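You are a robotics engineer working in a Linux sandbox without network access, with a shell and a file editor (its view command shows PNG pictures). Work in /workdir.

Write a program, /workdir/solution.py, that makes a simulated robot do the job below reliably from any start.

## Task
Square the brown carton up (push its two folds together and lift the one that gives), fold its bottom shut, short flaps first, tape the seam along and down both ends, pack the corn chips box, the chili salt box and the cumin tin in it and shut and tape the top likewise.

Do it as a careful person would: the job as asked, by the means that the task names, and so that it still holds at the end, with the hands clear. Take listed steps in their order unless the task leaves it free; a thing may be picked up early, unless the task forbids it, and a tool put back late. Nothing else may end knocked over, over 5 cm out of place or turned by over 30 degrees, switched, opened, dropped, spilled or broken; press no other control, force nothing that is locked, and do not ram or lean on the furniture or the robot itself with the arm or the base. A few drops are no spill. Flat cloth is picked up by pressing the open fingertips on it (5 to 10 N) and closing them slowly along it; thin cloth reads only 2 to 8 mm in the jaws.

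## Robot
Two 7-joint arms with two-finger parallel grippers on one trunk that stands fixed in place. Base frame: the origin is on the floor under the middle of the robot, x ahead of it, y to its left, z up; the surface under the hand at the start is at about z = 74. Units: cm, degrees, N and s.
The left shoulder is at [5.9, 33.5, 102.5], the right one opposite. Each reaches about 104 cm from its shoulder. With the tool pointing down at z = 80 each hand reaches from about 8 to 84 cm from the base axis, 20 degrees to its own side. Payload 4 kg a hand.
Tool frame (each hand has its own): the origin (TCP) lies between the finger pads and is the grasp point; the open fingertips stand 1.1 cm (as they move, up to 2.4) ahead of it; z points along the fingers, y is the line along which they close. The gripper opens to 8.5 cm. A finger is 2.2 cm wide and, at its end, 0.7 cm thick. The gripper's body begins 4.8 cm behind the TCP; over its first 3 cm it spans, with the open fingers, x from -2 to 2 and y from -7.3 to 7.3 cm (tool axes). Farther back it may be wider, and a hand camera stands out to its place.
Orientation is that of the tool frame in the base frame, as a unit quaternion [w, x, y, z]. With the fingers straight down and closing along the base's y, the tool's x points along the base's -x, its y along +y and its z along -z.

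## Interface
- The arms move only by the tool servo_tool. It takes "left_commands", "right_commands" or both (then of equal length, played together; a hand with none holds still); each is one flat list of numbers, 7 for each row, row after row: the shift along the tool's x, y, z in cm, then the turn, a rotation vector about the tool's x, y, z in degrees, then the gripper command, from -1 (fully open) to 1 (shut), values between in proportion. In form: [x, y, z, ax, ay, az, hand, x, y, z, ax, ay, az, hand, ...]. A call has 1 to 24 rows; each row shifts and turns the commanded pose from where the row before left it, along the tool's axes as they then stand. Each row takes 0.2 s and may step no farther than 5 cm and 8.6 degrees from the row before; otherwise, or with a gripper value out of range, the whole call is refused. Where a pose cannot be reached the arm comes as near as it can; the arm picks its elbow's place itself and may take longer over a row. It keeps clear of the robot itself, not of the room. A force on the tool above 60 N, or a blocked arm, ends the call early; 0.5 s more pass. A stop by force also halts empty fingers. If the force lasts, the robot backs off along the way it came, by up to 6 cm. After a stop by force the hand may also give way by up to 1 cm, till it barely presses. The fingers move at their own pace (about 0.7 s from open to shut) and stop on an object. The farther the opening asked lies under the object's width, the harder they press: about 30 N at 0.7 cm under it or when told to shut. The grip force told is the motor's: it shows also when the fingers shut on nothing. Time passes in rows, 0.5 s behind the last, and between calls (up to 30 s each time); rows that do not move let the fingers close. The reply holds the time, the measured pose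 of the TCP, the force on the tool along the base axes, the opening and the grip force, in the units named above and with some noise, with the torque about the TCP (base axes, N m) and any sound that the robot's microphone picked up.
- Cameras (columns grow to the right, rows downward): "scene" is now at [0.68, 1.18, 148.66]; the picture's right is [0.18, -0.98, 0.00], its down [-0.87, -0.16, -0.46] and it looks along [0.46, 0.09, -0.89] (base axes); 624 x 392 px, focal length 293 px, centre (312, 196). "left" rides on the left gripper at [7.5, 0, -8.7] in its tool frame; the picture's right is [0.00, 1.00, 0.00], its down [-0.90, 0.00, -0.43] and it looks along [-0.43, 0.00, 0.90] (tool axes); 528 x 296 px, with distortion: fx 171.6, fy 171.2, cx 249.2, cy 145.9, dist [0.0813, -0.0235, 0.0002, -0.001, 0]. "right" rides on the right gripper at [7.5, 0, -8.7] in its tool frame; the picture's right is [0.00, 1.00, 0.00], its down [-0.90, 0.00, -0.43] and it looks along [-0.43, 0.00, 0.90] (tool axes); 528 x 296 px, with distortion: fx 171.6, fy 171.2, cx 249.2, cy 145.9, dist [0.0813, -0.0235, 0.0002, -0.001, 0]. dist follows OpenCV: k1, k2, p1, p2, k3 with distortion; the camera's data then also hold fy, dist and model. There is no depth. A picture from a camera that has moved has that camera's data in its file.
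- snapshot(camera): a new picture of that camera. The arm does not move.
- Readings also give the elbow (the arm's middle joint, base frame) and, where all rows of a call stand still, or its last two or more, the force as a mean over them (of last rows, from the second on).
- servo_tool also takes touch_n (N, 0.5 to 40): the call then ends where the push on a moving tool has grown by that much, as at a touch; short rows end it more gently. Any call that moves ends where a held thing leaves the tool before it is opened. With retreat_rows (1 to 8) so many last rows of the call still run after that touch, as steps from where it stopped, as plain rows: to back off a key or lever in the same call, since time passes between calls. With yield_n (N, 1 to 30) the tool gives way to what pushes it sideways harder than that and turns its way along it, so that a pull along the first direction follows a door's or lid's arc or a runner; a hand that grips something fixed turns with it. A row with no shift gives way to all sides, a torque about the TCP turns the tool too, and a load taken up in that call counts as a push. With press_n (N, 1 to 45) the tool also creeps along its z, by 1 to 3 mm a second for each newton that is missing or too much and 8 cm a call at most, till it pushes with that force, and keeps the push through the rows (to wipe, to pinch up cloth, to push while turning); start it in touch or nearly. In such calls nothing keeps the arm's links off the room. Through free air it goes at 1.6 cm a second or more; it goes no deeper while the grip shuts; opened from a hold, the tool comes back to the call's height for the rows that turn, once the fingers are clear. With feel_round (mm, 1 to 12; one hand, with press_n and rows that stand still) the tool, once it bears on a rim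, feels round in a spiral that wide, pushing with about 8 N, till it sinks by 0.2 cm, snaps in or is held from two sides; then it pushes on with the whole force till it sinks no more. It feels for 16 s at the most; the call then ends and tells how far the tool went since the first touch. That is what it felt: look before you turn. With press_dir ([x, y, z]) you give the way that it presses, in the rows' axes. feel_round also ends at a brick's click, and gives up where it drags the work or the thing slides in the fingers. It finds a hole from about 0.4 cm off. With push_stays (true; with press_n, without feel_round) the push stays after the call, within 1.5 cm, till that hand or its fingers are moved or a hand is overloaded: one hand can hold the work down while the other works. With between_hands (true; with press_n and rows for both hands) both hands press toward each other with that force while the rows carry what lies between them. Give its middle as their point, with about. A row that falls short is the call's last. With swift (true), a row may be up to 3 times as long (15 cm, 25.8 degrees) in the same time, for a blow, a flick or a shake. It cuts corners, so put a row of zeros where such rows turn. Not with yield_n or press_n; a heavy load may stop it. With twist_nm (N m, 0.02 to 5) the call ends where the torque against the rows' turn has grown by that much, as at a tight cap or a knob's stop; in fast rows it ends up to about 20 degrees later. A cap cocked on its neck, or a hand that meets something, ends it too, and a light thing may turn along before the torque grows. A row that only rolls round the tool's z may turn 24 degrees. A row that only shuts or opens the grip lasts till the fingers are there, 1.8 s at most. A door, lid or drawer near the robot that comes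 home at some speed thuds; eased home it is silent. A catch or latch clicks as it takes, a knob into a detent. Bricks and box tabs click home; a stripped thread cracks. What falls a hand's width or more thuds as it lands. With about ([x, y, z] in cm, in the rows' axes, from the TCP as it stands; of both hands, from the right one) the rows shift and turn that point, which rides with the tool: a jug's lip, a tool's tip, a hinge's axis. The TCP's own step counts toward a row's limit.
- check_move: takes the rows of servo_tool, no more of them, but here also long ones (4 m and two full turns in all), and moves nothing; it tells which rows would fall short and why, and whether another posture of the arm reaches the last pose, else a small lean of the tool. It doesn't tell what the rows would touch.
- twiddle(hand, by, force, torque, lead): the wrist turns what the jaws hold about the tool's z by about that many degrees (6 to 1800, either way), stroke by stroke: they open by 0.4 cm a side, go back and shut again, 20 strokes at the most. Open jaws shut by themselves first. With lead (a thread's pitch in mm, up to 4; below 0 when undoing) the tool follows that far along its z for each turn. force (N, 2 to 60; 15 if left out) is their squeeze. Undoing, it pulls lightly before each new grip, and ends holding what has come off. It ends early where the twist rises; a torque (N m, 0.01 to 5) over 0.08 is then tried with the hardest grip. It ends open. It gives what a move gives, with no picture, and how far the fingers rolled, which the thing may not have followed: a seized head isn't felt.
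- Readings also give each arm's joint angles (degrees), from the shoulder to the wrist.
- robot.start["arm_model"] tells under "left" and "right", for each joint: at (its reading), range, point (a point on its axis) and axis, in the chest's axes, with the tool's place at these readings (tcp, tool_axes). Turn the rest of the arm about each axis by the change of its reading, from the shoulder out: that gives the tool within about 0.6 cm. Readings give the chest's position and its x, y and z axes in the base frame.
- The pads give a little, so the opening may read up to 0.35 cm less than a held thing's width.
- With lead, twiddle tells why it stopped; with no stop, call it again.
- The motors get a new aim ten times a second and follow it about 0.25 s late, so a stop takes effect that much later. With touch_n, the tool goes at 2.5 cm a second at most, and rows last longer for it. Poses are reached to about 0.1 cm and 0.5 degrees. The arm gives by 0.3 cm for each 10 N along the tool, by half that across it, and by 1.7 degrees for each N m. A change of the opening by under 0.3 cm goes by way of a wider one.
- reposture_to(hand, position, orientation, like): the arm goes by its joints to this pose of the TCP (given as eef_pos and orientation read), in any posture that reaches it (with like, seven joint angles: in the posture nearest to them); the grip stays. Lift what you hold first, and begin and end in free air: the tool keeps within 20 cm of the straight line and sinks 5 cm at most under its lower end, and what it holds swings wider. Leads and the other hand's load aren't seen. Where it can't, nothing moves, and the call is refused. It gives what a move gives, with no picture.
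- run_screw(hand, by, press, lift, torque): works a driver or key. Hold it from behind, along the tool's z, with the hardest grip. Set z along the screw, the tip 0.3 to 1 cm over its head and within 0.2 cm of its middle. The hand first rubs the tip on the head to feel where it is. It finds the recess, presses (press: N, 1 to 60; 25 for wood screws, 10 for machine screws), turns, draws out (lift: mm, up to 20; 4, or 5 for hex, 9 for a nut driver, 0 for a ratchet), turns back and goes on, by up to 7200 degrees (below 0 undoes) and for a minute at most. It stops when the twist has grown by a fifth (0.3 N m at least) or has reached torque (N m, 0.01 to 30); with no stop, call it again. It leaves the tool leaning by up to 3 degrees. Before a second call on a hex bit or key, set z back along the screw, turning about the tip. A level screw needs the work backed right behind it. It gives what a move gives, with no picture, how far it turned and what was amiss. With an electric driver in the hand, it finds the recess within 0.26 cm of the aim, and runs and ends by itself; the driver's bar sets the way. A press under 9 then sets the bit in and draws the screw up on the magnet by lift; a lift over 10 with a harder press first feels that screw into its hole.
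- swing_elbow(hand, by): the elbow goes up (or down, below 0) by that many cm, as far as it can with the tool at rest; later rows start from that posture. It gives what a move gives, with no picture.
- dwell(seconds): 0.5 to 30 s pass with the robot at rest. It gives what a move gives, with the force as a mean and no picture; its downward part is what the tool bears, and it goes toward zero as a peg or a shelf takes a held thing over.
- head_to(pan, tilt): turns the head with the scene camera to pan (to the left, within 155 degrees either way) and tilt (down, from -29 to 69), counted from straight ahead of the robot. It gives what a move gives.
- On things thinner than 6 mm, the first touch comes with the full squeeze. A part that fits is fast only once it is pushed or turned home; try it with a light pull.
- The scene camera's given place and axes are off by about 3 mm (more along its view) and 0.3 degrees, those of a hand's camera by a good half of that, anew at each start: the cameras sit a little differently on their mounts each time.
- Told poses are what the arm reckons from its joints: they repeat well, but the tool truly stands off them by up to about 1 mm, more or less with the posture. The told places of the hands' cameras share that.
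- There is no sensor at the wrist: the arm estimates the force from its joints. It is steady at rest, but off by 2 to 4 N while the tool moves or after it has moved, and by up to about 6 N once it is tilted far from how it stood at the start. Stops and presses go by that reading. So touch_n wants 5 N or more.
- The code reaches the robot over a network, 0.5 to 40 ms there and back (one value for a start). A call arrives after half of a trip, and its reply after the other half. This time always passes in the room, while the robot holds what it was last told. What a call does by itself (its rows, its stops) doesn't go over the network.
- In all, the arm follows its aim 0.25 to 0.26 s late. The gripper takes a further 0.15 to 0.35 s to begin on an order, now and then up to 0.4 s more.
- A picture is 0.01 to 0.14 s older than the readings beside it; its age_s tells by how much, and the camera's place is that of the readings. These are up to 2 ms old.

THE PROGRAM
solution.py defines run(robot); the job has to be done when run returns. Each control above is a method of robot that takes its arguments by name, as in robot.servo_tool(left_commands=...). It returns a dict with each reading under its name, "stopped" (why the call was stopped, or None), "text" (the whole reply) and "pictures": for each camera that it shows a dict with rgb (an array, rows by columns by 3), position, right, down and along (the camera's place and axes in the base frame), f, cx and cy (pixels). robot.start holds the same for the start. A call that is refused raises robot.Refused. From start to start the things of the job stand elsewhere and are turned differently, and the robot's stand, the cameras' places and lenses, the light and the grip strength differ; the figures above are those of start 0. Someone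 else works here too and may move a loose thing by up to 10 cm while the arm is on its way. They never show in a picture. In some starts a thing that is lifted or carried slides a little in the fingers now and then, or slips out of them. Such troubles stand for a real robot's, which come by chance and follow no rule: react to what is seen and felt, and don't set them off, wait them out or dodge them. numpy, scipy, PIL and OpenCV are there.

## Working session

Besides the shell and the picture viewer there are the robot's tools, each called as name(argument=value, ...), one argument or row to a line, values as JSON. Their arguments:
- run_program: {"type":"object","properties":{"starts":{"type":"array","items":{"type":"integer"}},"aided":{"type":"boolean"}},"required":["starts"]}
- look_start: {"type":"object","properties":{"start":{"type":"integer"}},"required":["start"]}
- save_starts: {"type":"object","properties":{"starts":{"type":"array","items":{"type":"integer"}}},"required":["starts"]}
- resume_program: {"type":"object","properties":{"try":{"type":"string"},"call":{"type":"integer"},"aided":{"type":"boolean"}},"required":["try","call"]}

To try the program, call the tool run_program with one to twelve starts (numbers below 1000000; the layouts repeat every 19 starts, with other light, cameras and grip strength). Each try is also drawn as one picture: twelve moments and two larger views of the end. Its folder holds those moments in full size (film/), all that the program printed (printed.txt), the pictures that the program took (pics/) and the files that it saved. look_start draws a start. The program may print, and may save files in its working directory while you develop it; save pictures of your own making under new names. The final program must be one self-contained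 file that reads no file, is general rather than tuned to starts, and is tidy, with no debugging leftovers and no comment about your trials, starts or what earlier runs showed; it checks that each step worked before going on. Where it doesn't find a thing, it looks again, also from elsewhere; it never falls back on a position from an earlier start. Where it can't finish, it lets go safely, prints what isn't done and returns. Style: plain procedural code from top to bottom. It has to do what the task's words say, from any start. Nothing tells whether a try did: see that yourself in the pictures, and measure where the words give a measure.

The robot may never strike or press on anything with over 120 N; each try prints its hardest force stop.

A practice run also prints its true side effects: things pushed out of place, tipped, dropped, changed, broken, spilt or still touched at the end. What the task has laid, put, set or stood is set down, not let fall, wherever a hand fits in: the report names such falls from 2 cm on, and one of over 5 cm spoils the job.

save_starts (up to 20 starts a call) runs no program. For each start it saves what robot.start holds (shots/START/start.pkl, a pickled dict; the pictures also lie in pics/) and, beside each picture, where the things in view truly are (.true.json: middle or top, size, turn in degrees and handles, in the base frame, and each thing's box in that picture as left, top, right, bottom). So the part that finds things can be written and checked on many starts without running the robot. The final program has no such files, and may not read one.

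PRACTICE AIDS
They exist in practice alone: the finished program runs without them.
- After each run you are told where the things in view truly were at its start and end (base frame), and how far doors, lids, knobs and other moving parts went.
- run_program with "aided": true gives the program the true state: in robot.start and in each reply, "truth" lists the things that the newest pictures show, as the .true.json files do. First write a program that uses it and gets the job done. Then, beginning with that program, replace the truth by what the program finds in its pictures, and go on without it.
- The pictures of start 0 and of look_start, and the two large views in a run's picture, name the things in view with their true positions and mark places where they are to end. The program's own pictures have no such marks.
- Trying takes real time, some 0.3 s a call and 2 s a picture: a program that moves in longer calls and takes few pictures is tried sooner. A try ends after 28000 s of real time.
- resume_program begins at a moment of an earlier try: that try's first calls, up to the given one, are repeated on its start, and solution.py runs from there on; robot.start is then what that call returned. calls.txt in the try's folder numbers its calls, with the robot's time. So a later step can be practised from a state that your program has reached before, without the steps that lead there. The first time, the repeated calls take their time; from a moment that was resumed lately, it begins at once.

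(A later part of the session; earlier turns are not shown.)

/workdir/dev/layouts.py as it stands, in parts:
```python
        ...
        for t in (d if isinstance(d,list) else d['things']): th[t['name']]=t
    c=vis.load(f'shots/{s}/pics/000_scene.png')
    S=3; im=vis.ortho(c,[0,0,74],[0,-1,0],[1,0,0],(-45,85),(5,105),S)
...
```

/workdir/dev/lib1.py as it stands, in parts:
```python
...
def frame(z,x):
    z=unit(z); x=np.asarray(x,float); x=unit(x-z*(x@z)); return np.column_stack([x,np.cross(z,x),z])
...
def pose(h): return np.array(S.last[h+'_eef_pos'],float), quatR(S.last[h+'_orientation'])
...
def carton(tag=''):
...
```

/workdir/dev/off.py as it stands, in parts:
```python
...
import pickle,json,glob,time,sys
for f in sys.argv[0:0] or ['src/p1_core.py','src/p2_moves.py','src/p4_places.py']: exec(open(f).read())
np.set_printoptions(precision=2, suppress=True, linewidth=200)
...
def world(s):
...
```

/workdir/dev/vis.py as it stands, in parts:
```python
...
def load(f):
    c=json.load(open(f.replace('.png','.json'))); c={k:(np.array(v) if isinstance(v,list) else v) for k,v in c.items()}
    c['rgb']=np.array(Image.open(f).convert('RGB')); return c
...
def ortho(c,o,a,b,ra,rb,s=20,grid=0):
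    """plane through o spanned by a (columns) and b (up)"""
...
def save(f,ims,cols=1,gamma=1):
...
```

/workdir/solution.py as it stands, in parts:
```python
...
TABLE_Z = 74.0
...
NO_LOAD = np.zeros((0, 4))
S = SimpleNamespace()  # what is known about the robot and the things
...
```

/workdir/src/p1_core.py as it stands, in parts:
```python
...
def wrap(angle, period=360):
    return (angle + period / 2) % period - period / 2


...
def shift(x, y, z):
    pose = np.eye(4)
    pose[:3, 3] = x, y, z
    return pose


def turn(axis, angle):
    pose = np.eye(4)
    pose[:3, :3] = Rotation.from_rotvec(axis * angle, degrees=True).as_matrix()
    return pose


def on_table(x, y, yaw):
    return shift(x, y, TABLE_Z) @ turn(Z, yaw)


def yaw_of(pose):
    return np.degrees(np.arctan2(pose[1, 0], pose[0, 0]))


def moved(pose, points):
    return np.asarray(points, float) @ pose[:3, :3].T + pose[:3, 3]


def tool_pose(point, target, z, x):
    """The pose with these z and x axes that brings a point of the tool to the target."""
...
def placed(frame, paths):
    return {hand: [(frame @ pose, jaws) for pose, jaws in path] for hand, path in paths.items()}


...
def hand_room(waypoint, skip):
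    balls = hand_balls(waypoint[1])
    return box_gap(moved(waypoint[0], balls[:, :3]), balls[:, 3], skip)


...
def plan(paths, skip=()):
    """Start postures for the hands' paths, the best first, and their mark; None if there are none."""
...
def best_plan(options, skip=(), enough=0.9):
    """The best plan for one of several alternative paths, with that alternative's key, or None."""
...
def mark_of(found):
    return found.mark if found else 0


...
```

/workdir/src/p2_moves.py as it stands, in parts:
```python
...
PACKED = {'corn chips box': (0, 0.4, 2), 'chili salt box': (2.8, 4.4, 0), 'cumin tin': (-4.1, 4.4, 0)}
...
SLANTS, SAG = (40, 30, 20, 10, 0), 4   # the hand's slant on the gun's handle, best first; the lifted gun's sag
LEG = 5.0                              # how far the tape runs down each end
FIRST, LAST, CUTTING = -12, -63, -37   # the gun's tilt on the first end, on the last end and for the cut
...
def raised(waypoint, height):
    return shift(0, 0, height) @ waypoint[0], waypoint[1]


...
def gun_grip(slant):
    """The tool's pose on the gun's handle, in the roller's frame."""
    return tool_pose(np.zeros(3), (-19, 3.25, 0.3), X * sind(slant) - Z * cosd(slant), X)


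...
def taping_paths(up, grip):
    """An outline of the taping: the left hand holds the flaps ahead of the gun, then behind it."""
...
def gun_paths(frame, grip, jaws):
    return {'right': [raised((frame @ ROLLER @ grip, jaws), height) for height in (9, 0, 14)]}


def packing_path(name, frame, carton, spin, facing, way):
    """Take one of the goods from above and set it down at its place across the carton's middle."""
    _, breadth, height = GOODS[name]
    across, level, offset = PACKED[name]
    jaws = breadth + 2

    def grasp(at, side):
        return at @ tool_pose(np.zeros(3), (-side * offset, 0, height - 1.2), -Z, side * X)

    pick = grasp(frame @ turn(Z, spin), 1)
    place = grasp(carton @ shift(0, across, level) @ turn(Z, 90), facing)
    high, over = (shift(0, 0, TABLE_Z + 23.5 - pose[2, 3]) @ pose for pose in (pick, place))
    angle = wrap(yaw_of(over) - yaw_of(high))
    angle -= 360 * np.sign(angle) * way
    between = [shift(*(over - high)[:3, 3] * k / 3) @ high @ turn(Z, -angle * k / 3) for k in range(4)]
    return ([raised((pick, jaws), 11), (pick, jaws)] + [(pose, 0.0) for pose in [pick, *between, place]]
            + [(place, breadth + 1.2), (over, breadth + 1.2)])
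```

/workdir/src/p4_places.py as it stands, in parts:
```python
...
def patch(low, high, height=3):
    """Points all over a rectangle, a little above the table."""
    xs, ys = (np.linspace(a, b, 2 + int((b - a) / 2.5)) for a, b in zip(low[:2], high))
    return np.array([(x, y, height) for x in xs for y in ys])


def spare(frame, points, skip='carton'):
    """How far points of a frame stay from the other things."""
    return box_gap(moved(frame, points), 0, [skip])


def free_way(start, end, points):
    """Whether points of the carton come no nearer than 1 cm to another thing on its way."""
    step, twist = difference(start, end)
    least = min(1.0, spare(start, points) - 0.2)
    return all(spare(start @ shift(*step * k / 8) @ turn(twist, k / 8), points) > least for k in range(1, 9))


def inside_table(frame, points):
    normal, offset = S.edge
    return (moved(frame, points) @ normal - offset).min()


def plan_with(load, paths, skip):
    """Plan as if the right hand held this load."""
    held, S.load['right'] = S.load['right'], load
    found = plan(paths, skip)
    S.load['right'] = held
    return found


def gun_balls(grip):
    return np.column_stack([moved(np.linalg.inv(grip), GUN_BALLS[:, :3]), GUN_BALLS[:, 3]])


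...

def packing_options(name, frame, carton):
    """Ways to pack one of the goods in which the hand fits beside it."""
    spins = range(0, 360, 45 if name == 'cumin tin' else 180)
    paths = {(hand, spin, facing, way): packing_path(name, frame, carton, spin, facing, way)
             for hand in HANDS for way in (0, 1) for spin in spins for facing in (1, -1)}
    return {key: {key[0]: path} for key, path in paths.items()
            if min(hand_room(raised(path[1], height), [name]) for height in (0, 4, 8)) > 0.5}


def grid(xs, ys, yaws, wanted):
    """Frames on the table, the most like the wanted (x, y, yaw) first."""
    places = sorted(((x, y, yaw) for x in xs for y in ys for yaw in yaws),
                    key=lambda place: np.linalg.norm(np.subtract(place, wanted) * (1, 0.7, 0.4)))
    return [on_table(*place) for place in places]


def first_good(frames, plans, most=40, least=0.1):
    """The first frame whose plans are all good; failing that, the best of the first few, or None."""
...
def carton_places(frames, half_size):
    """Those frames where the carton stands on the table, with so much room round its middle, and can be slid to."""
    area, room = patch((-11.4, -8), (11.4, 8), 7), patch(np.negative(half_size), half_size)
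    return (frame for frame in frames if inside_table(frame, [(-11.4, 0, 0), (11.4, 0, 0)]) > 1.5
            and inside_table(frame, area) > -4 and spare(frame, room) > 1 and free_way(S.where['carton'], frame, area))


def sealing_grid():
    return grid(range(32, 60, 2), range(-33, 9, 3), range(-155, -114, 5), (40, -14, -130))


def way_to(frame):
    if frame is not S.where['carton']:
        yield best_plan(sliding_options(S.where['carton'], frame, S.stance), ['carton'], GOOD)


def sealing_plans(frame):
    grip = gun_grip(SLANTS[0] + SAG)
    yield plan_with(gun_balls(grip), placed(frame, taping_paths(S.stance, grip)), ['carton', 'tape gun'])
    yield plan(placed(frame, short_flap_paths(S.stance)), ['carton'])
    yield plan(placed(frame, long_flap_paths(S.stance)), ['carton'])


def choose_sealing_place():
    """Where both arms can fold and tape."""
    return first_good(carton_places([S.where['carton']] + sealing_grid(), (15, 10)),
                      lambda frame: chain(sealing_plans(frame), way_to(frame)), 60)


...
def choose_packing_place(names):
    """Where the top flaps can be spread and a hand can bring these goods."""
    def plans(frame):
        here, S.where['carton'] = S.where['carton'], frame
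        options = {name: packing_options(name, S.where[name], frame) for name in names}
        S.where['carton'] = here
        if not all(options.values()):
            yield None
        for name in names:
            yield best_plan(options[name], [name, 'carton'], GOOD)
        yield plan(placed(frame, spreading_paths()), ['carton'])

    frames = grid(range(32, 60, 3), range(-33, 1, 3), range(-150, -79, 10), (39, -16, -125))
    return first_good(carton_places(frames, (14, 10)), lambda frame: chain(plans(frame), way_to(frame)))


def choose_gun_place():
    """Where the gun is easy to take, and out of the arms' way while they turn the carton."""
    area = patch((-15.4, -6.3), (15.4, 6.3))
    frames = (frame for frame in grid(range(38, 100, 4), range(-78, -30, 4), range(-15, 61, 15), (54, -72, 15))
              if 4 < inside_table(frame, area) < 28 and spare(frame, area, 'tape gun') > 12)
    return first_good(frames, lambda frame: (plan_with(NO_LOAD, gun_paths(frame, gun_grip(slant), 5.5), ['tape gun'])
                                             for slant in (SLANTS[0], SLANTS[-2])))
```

```bash
cd /workdir; cat > dev/t3.py <<'EOF'
exec(open('dev/t1.py').read().split('for s in map')[0])
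world(0); S.where={}; S.stance=sys.argv[1]; sl=int(sys.argv[2])
grip=gun_grip(sl)
xs=range(34,75,5); ys=range(-40,21,5)
print('  y:   ',' '.join(f'{y:3d}' for y in ys))
for yaw in range(-180,180,20):
    rows=[]
    for x in xs:
        row=[]
        for y in ys:
            P=placed(on_table(x,y,yaw),taping_paths(S.stance,grip))
            S.load['right']=gun_balls(grip)
            r=mark_of(plan({'right':P['right'][1:-1]}))
            row.append('.' if r<=0 else str(min(9,int(r*10))))
        rows.append(''.join(row))
    print(f'{yaw:5d}',' '.join(rows))
EOF
time OMP_NUM_THREADS=1 python3 dev/t3.py bottom 44 > /tmp/a.txt & OMP_NUM_THREADS=1 python3 dev/t3.py bottom 34 > /tmp/b.txt; wait; cat /tmp/a.txt /tmp/b.txt
```

```text
  y:    -40 -35 -30 -25 -20 -15 -10  -5   0   5  10  15  20
 -180 ............. ............. ............. 5............ 71........... ............. ............. ............. .............
 -160 31........... 73........... 795.......... 38962........ ..694........ ............. ............. ............. .............
 -140 .154......... .3898........ .3799972..... ...3689...... ............. ............. ............. ............. .............
 -120 ...17997653.. ...279999.... ....233...... ............. ............. ............. ............. ............. .............
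 -100 .....1653.... ............. ............. ............. ............. ............. ............. ............. .............
  -80 ............. ............. ............. ............. ............. ............. ............. ............. .............
  -60 ............. ............. ............. ............. ............. ............. ............. ............. .............
  -40 ............. ............. ............. ............. ............. ............. ............. ............. .............
  -20 ............. ............. ............. ............. ............. ............. ............. ............. .............
    0 ............. ............. ............. ............. ............. ............. ............. ............. .............
   20 ............. ............. ............. ............. ............. ............. ............. ............. .............
   40 22........... 3............ ............. ............. ............. ............. ............. ............. .............
   60 1.1.......... 323.......... 541.......... 96........... 9............ ............. ............. ............. .............
   80 21........... 42222........ 65443........ 9878......... 7999......... 9998......... 999.......... 99........... 9............
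  100 ............. .....0....... ..56540...... ..4.604...... ...0..4...... .544452...... 8989995...... 999999....... 999999.......
  120 ............. ............. ............. .......021... .....22674... .....79998... ....199999... 1...999999... 5211999992...
  140 ............. ............. ............. ...........20 .........0475 .........6998 ........59999 ........29999 ........6999.
  160 ............. ............. ............. ............. ............. ............2 ............2 ..........1.. .............
  y:    -40 -35 -30 -25 -20 -15 -10  -5   0   5  10  15  20
 -180 ............. ............. ............. 5............ 96........... ............. ............. ............. .............
 -160 2............ 52........... 595.......... 069640....... ...793....... ............. ............. ............. .............
 -140 ..3.......... ..587........ ..4799773.... ....34....... ............. ............. ............. ............. .............
 -120 ....389769... ....37887.... ............. ............. ............. ............. ............. ............. .............
 -100 ......22..... ............. ............. ............. ............. ............. ............. ............. .............
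  -80 ............. ............. ............. ............. ............. ............. ............. ............. .............
  -60 ............. ............. ............. ............. ............. ............. ............. ............. .............
  -40 ............. ............. ............. ............. ............. ............. ............. ............. .............
  -20 ............. ............. ............. ............. ............. ............. ............. ............. .............
    0 ............. ............. ............. ............. ............. ............. ............. ............. .............
   20 3............ ............. ............. ............. ............. ............. ............. ............. .............
   40 ..1.......... ............. 2............ ............. ............. ............. ............. ............. .............
   60 ............. ............. ...1......... 223.......... 666.......... 99........... ............. ............. .............
   80 ............. ............. 1....2....... .1123........ 23567........ 66898........ 9999......... 9999......... 999..........
  100 ............. ............. ......22..... ......65..... 7....198..... ..354899..... 98979999..... 9999999...... 9999999......
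  120 ............. ............. ............. ........352.. ......17986.. .....589999.. ...99999999.. .69.9999999.. 79999999999..
  140 ............. ............. ............. ...........15 ..........169 ..........999 ........59999 ......9989999 .....99999999
  160 ............. ............. ............. ............. ............. ............. ..........777 ........19997 .............
real	0m51.988s
user	0m51.205s
sys	0m0.335s
```

```bash
cd /workdir; python3 - <<'EOF'
import re
p='src/p2_moves.py'; s=open(p).read()
s=s.replace("""    right = [(-16, 4, FIRST), (-14.5, -LEG, FIRST), (-12, -LEG, FIRST), (-12, 1.5, FIRST)] + [(-5, 1, FIRST)] * 3 \\
        + [(8, 1, CUTTING)] * 3 + [(12, 1, LAST), (12, -LEG, LAST), (12, -LEG, CUTTING), (15, -LEG, CUTTING),
                                   (17, 4, CUTTING)]
""","""    right = ([(-17, -3, FIRST), (-14.5, -LEG, FIRST), (-12, -LEG, FIRST), (-12, 1.5, FIRST)] + [(-5, 1, FIRST)] * 3
             + [(8, 1, CUTTING)] * 3 + [(12, 1, LAST), (12, -LEG, LAST), (12, -LEG, CUTTING), (15, -LEG, CUTTING),
                                        (17, -3, CUTTING)])
""")
open(p,'w').write(s)
EOF
cat > dev/t3.py <<'EOF'
exec(open('dev/t1.py').read().split('for s in map')[0])
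world(0); S.where={}; S.stance=sys.argv[1]; sl=int(sys.argv[2])
grip=gun_grip(sl)
xs=range(33,52,3); ys=range(-33,10,3)
for yaw in range(-150,-105,10):
    print('yaw',yaw,'  y:',' '.join(f'{y:3d}' for y in ys))
    for x in xs:
        row=[]
        for y in ys:
            P=placed(on_table(x,y,yaw),taping_paths(S.stance,grip))
            S.load['right']=gun_balls(grip)
            l=mark_of(plan({'left':P['left']})); r=mark_of(plan({'right':P['right']}))
            b=mark_of(plan(P)) if l and r else 0
            row.append(''.join('.' if v<=0 else str(min(9,int(v*10))) for v in (l,r,b)))
        print(f'   x {x}     ',' '.join(row))
EOF
export OMP_NUM_THREADS=1; python3 dev/t3.py bottom 44 > /tmp/a.txt & python3 dev/t3.py top 44 > /tmp/b.txt; wait; paste /tmp/a.txt <(cut -c12- /tmp/b.txt); ls -ld --time-style=full-iso runs/04[4-9]* runs/05*; ls runs/050*
```

```text
yaw -150   y: -33 -30 -27 -24 -21 -18 -15 -12  -9  -6  -3   0   3   6   9	y: -33 -30 -27 -24 -21 -18 -15 -12  -9  -6  -3   0   3   6   9
   x 33      .5. .0. ... 5.. 1.. 1.. 1.. 1.. 1.. 1.. 1.. 3.. 7.. 5.. 2..	  .8. .3. 9.. 5.. 1.. 1.. 1.. 1.. 1.. 1.. 1.. 3.. 6.. 4.. ...
   x 36      .6. .4. ... ... 7.. 9.. 9.. 9.. 9.. 9.. 9.. 9.. 9.. 5.. 1..	  .9. .9. 343 9.. 9.. 9.. 9.. 9.. 9.. 9.. 9.. 9.. 7.. 5.. ...
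   x 39      .8. .8. .3. .1. 1.. 7.. 9.. 9.. 9.. 9.. 9.. 9.. 9.. 6.. 2..	  .9. .9. .9. 700 9.. 9.. 9.. 9.. 9.. 9.. 9.. 9.. 8.. 6.. 2..
   x 42      .9. .9. .9. .5. ... 2.. 7.. 9.. 9.. 9.. 9.. 9.. 9.. 5.. 3..	  .9. .9. .9. .5. 8.. 9.. 9.. 9.. 9.. 9.. 9.. 9.. 9.. 8.. 5..
   x 45      .8. .9. .9. .9. .5. .0. 1.. 700 9.. 9.. 9.. 9.. 9.. 7.. 4..	  .9. .9. .9. .9. .5. 811 9.. 9.. 9.. 9.. 9.. 9.. 9.. 9.. 6..
   x 48      .5. .8. .9. .9. .9. .9. .6. .2. 6.. 8.. 9.. 9.. 9.. 9.. 4..	  .9. .9. .9. .9. .9. .8. 844 9.. 9.. 9.. 9.. 9.. 9.. 9.. 7..
   x 51      ... .2. .4. .6. .8. .9. .7. .4. ... 4.. 7.. 9.. 9.. 9.. 5..	  .8. .9. .9. .9. .9. .9. .7. 633 9.. 9.. 9.. 9.. 9.. 9.. 9..
yaw -140   y: -33 -30 -27 -24 -21 -18 -15 -12  -9  -6  -3   0   3   6   9	y: -33 -30 -27 -24 -21 -18 -15 -12  -9  -6  -3   0   3   6   9
   x 33      .2. .5. .6. 600 2.. ... ... ... ... ... ... ... ... 3.. 8..	  .8. .9. 98. 841 2.. ... ... ... ... ... ... ... ... 3.. 4..
   x 36      .4. .6. .8. 654 822 5.. 4.. 4.. 4.. 4.. 4.. 4.. 6.. 9.. 8..	  .9. .9. 99. 995 855 5.. 4.. 4.. 4.. 4.. 4.. 4.. 4.. 3.. 5..
   x 39      .5. .7. .9. .9. 787 944 9.. 9.. 9.. 9.. 9.. 9.. 9.. 9.. 7..	  .9. .9. .9. 998 999 944 9.. 9.. 9.. 9.. 9.. 9.. 7.. 8.. 6..
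   x 42      .6. .8. .9. .9. .9. 797 955 911 911 922 9.. 9.. 9.. 9.. 7..	  .9. .9. .9. 797 999 999 955 922 911 9.. 9.. 9.. 9.. 9.. 7..
   x 45      .4. .6. .7. .9. .9. .9. 797 999 977 944 911 9.. 9.. 9.. 8..	  .9. .9. .9. .9. 797 999 999 999 966 933 9.. 9.. 9.. 9.. 9..
   x 48      ... .2. .4. .5. .7. .8. .8. 696 988 9.. 9.. 9.. 9.. 9.. 9..	  .7. .9. .9. .9. .9. 797 999 999 999 966 933 9.. 9.. 9.. 9..
   x 51      ... ... ... ... ... ... ... ... 4.. 7.. 9.. 9.. 9.. 9.. 9..	  .2. .4. .6. .7. .8. .9. 595 999 9.. 9.. 9.. 9.. 9.. 9.. 9..
yaw -130   y: -33 -30 -27 -24 -21 -18 -15 -12  -9  -6  -3   0   3   6   9	y: -33 -30 -27 -24 -21 -18 -15 -12  -9  -6  -3   0   3   6   9
   x 33      ... .1. .4. 77. 674 343 .2. ... ... ... ... ... ... ... 0..	  .3. .6. .9. 99. 992 383 .2. ... ... ... ... ... ... ... 0..
   x 36      ... .2. .5. .7. 997 898 494 232 2.. 2.. 2.. 211 2.. 2.. 6..	  .3. .6. .9. 993 997 898 494 232 2.. 2.. 2.. 2.. ... 2.. 5..
   x 39      ... .3. .5. .8. 996 999 999 999 977 955 966 644 711 9.. 9..	  .4. .7. .9. 993 998 999 999 999 977 955 966 933 ... 8.. 4..
   x 42      ... .3. .5. .7. 794 999 999 999 999 999 999 977 9.. 9.. 9..	  .4. .7. .9. .9. 997 999 999 999 999 999 999 966 944 .2. 8..
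   x 45      ... .1. .2. .4. .5. 764 976 977 977 9.. 9.. 9.. 9.. 9.. 9..	  .4. .7. .9. .9. 996 999 999 999 999 999 999 999 9.. 9.. 9..
   x 48      ... ... ... ... ... ... 6.. 9.. 9.. 9.. 9.. 9.. 9.. 9.. 9..	  .2. .4. .5. .7. .8. 994 997 999 988 9.. 9.. 9.. 9.. 9.. 9..
   x 51      ... ... ... ... ... ... ... 4.. 8.. 9.. 9.. 9.. 9.. 9.. 9..	  ... ... ... ... ... 3.. 9.. 9.. 9.. 9.. 9.. 9.. 9.. 9.. 9..
yaw -120   y: -33 -30 -27 -24 -21 -18 -15 -12  -9  -6  -3   0   3   6   9	y: -33 -30 -27 -24 -21 -18 -15 -12  -9  -6  -3   0   3   6   9
   x 33      ... ... ... .2. 35. 584 594 .9. .9. .4. .2. .3. .6. .4. .2.	  ... .1. .4. 87. 99. 993 594 .9. .9. .5. .2. .3. .5. .3. .1.
   x 36      ... ... ... .3. 76. 982 997 494 191 191 191 191 191 171 1..	  ... .1. .4. 87. 99. 994 999 494 191 191 191 191 181 061 151
   x 39      ... ... ... .3. .5. 98. 994 999 999 999 999 588 5.. 7.. 8..	  ... .1. .4. .7. 99. 993 997 999 999 999 999 999 499 .9. ...
   x 42      ... ... ... .2. .4. 95. 951 963 964 954 9.. 9.. 9.. 9.. 9..	  ... ... .3. .7. 99. 992 996 999 999 999 999 999 9.. 1.. ...
   x 45      ... ... ... ... ... 10. 91. 9.. 9.. 9.. 9.. 9.. 9.. 9.. 9..	  ... ... .3. .6. .7. 98. 982 983 984 963 9.. 9.. 9.. 9.. 0..
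   x 48      ... ... ... ... ... ... 9.. 9.. 9.. 9.. 9.. 9.. 9.. 9.. 9..	  ... ... .1. .2. .3. 93. 92. 9.. 9.. 9.. 9.. 9.. 9.. 9.. 9..
   x 51      ... ... ... ... ... ... ... 9.. 9.. 9.. 9.. 9.. 9.. 9.. 9..	  ... ... ... ... ... ... 9.. 9.. 9.. 9.. 9.. 9.. 9.. 9.. 9..
yaw -110   y: -33 -30 -27 -24 -21 -18 -15 -12  -9  -6  -3   0   3   6   9	y: -33 -30 -27 -24 -21 -18 -15 -12  -9  -6  -3   0   3   6   9
   x 33      ... ... ... ... .1. .4. 37. 293 191 .9. .9. .9. .9. .6. ...	  ... ... ... .2. .5. 58. 991 595 191 .9. .9. .9. .9. .9. .9.
   x 36      ... ... ... ... .0. .3. 76. 880 784 383 282 262 2.. 2.. 2..	  ... ... ... .2. .5. 98. 99. 993 797 393 292 292 292 282 ...
   x 39      ... ... ... ... ... .3. 94. 95. 95. 94. 92. 5.. 3.. 6.. 7..	  ... ... ... .1. .4. 97. 99. 992 995 998 999 987 9.. 0.. ...
   x 42      ... ... ... ... ... ... 90. 9.. 9.. 9.. 9.. 9.. 7.. 9.. 8..	  ... ... ... ... .3. 96. 97. 97. 97. 96. 94. 9.. 9.. 9.. ...
   x 45      ... ... ... ... ... ... 9.. 9.. 9.. 9.. 9.. 9.. 9.. 9.. 9..	  ... ... ... ... .1. 93. 93. 93. 9.. 9.. 9.. 9.. 9.. 9.. 9..
   x 48      ... ... ... ... ... ... ... 9.. 9.. 9.. 9.. 9.. 9.. 9.. 9..	  ... ... ... ... ... ... 9.. 9.. 9.. 9.. 9.. 9.. 9.. 9.. 9..
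   x 51      ... ... ... ... ... ... ... 2.. 9.. 9.. 9.. 9.. 9.. 9.. 9..	  ... ... ... ... ... ... 9.. 9.. 9.. 9.. 9.. 9.. 9.. 9.. 9..
drwxr-xr-x 3 agent agent 4096 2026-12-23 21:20:20.007851961 +0000 runs/044_start0
drwxr-xr-x 3 agent agent 4096 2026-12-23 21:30:28.111881032 +0000 runs/045_start0
drwxr-xr-x 4 agent agent 4096 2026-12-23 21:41:09.107911676 +0000 runs/046_start0
drwxr-xr-x 4 agent agent 4096 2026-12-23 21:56:58.635957069 +0000 runs/047_start0
drwxr-xr-x 4 agent agent 4096 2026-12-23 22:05:01.015980130 +0000 runs/048_start0
drwxr-xr-x 4 agent agent 4096 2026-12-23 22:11:14.311997976 +0000 runs/049_start0
drwxr-xr-x 4 agent agent 4096 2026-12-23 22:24:44.048036686 +0000 runs/050_start1
drwxr-xr-x 4 agent agent 4096 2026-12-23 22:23:35.308033400 +0000 runs/050_start2
drwxr-xr-x 4 agent agent 4096 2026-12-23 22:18:21.048018377 +0000 runs/050_start3
drwxr-xr-x 4 agent agent 4096 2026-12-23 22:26:04.872040550 +0000 runs/050_start4
runs/050_start1:
calls.txt
film
film.png
pics
printed.txt
solution.py
state.pkl

runs/050_start2:
calls.txt
film
film.png
pics
printed.txt
solution.py
state.pkl

runs/050_start3:
calls.txt
film
film.png
pics
printed.txt
solution.py
state.pkl

runs/050_start4:
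calls.txt
film
film.png
pics
printed.txt
solution.py
state.pkl
```

```bash
cd /workdir; cat dev/mont.py; python3 dev/mont.py view/a.png 1 3 shots/{0,1,2,6,9,10,11,15,18}/pics/000_scene.png 2>&1 | tail -1; ls shots/10/pics
```

```text
import sys,glob,os
from PIL import Image, ImageDraw
# usage: mont.py out scale cols files...
out,sc,cols=sys.argv[1],float(sys.argv[2]),int(sys.argv[3]); fs=sys.argv[4:]
ims=[]
for f in fs:
    crop=None
    if ':' in f: f,c=f.split(':'); crop=tuple(map(int,c.split(',')))
    im=Image.open(f).convert('RGB')
    if crop: im=im.crop(crop)
    im=im.resize((int(im.width*sc),int(im.height*sc)),Image.LANCZOS)
    ImageDraw.Draw(im).text((3,3),os.path.basename(f),fill=(0,255,255))
    ims.append(im)
w=max(i.width for i in ims);h=max(i.height for i in ims)
W=Image.new('RGB',(w*min(cols,len(ims)),h*((len(ims)+cols-1)//cols)))
for j,im in enumerate(ims): W.paste(im,(w*(j%cols),h*(j//cols)))
W.save(out)
000_left.json
000_left.png
000_left.true.json
000_right.json
000_right.png
000_right.true.json
000_scene.json
000_scene.png
000_scene.true.json
```

View /workdir/view/a.png

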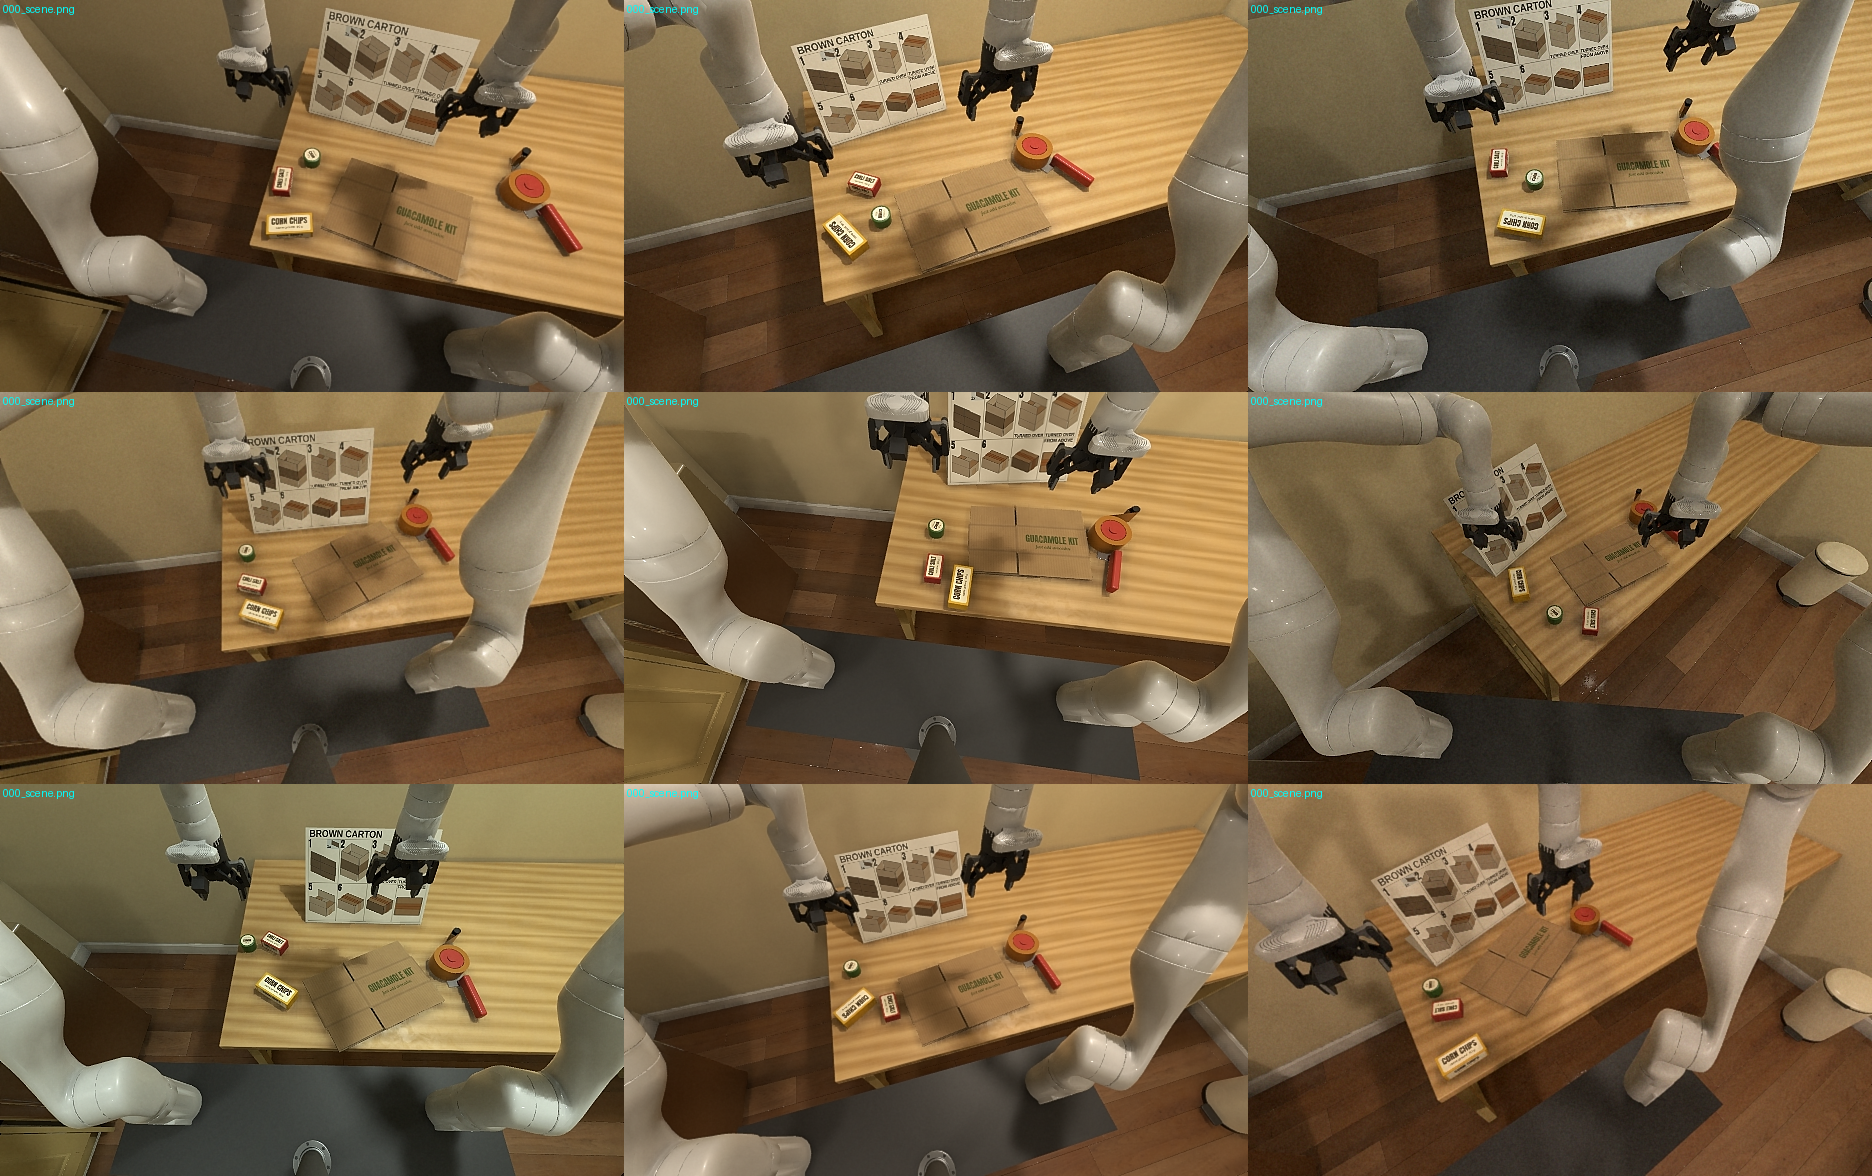

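```bash
cd /workdir; python3 - <<'EOF'
p='src/p2_moves.py'; s=open(p).read()
i=s.index('def packing_path(')
s=s[:i]+'''def moving_path(name, start, end, clearing, spin, facing, way):
    """Take one of the goods from above, carry it at some height and set it down."""
    _, breadth, height = S.size[name]
    jaws = breadth + 2

    def grasp(at, side):
        return at @ tool_pose(np.zeros(3), (-side * PACKED[name][2], 0, height - 1.2), -Z, side * X)

    pick, place = grasp(start @ turn(Z, spin), 1), grasp(end, facing)
    high, over = (shift(0, 0, TABLE_Z + clearing - pose[2, 3]) @ pose for pose in (pick, place))
    angle = wrap(yaw_of(over) - yaw_of(high))
    angle -= 360 * np.sign(angle) * way
    between = [shift(*(over - high)[:3, 3] * k / 3) @ high @ turn(Z, -angle * k / 3) for k in range(4)]
    return ([raised((pick, jaws), 11), (pick, jaws)] + [(pose, 0.0) for pose in [pick, *between, place]]
            + [(place, breadth + 1.2), (over, breadth + 1.2)])
'''
open(p,'w').write(s)

p='src/p4_places.py'; s=open(p).read()
s=s.replace('''    normal, offset = S.edge
    return (moved(frame, points) @ normal - offset).min()
''','''    """How far points of a frame stay from the table's front edge and its left edge."""
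    return moved(np.linalg.inv(S.table) @ frame, points)[:, :2].min()
''')
i=s.index('def packing_options('); j=s.index('def grid(')
s=s[:i]+'''def moving_options(name, start, end, clearing):
    """Ways to move one of the goods in which the hand fits beside it."""
    spins = range(0, 360, 45 if name == 'cumin tin' else 180)
    paths = {(hand, spin, facing, way): moving_path(name, start, end, clearing, spin, facing, way)
             for hand in HANDS for way in (0, 1) for spin in spins for facing in (1, -1)}
    return {key: {key[0]: path} for key, path in paths.items()
            if min(hand_room(raised(path[1], height), [name]) for height in (0, 4, 8)) > 0.3}


def packing_options(name, start, carton):
    return moving_options(name, start, carton @ shift(0, *PACKED[name][:2]) @ turn(Z, 90), 23.5)


'''+s[j:]
s=s.replace('''    return (frame for frame in frames if inside_table(frame, [(-11.4, 0, 0), (11.4, 0, 0)]) > 1.5
            and inside_table(frame, area) > -4 and spare(frame, room) > 1 and free_way(S.where['carton'], frame, area))
''','''    return (frame for frame in frames if inside_table(frame, [(-11.4, 0, 0), (11.4, 0, 0)]) > 1
            and inside_table(frame, area) > -4 and spare(frame, room) > 1 and free_way(S.where['carton'], frame, area))
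''')
s=s.replace('''def sealing_grid():
    return grid(range(32, 60, 2), range(-33, 9, 3), range(-155, -114, 5), (40, -14, -130))


''','')
s=s.replace('''    return first_good(carton_places([S.where['carton']] + sealing_grid(), (15, 10)),
                      lambda frame: chain(sealing_plans(frame), way_to(frame)), 60)
''','''    frames = [S.where['carton']] + grid(range(34, 52, 2), range(-27, 4, 3), range(-145, -114, 5), (41, -15, -130))
    return first_good(carton_places(frames, (12.5, 9)), lambda frame: chain(sealing_plans(frame), way_to(frame)), 60, 0.3)
''')
s=s.replace("(14, 10)), lambda","(12.5, 9)), lambda")
i=s.index('def choose_gun_place(')
s=s[:i]+'''def choose_spot(name, carton):
    """Where one of the goods is out of the way of the carton, here and at its next place."""
    start, around = S.where[name], patch(*S.shape[name][0])
    kept = np.vstack([moved(frame, patch(*S.shape['carton'][0])) for frame in (S.where['carton'], carton)])
    frames = (frame for frame in grid(range(26, 76, 3), range(-60, 36, 3), (0, 45, 90, 135), (48, 12, 0))
              if inside_table(frame, around) > 2.5 and spare(frame, around, name) > 5
              and np.linalg.norm(kept - frame[:3, 3], axis=1).min() > 11)
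    return first_good(frames, lambda frame: [best_plan(moving_options(name, start, frame, 11), [name], GOOD)], 15)


def gun_plan(frame, slant):
    return plan_with(NO_LOAD, gun_paths(frame, gun_grip(slant), 5.5), ['tape gun'])


def choose_gun_place():
    """Where the gun is easy to take, and out of the arms' way while they turn the carton."""
    area = patch((-15.4, -6.3), (15.4, 6.3))
    frames = (frame for frame in grid(range(38, 100, 4), range(-78, -30, 4), range(-15, 61, 15), (54, -72, 15))
              if inside_table(frame, area) > 4 and spare(frame, area, 'tape gun') > 12)
    return first_good(frames, lambda frame: (gun_plan(frame, slant) for slant in (SLANTS[0], SLANTS[-2])))
'''
open(p,'w').write(s)
EOF
cat > dev/corner.py <<'EOF'
import sys; sys.path.insert(0,'dev')
from vis import *
ims=[]
for s in range(19):
    c=load(f'shots/{s}/pics/000_scene.png')
    im=ortho(c,(0,0,74),(0,-1,0),(1,0,0),(-45,25),(10,70),s=5,grid=10); cv2.putText(im,str(s),(150,290),0,.8,(255,255,255),2); ims.append(im)
save('view/a.png',ims,5)
EOF
python3 dev/corner.py
```

```text
(no output)
```

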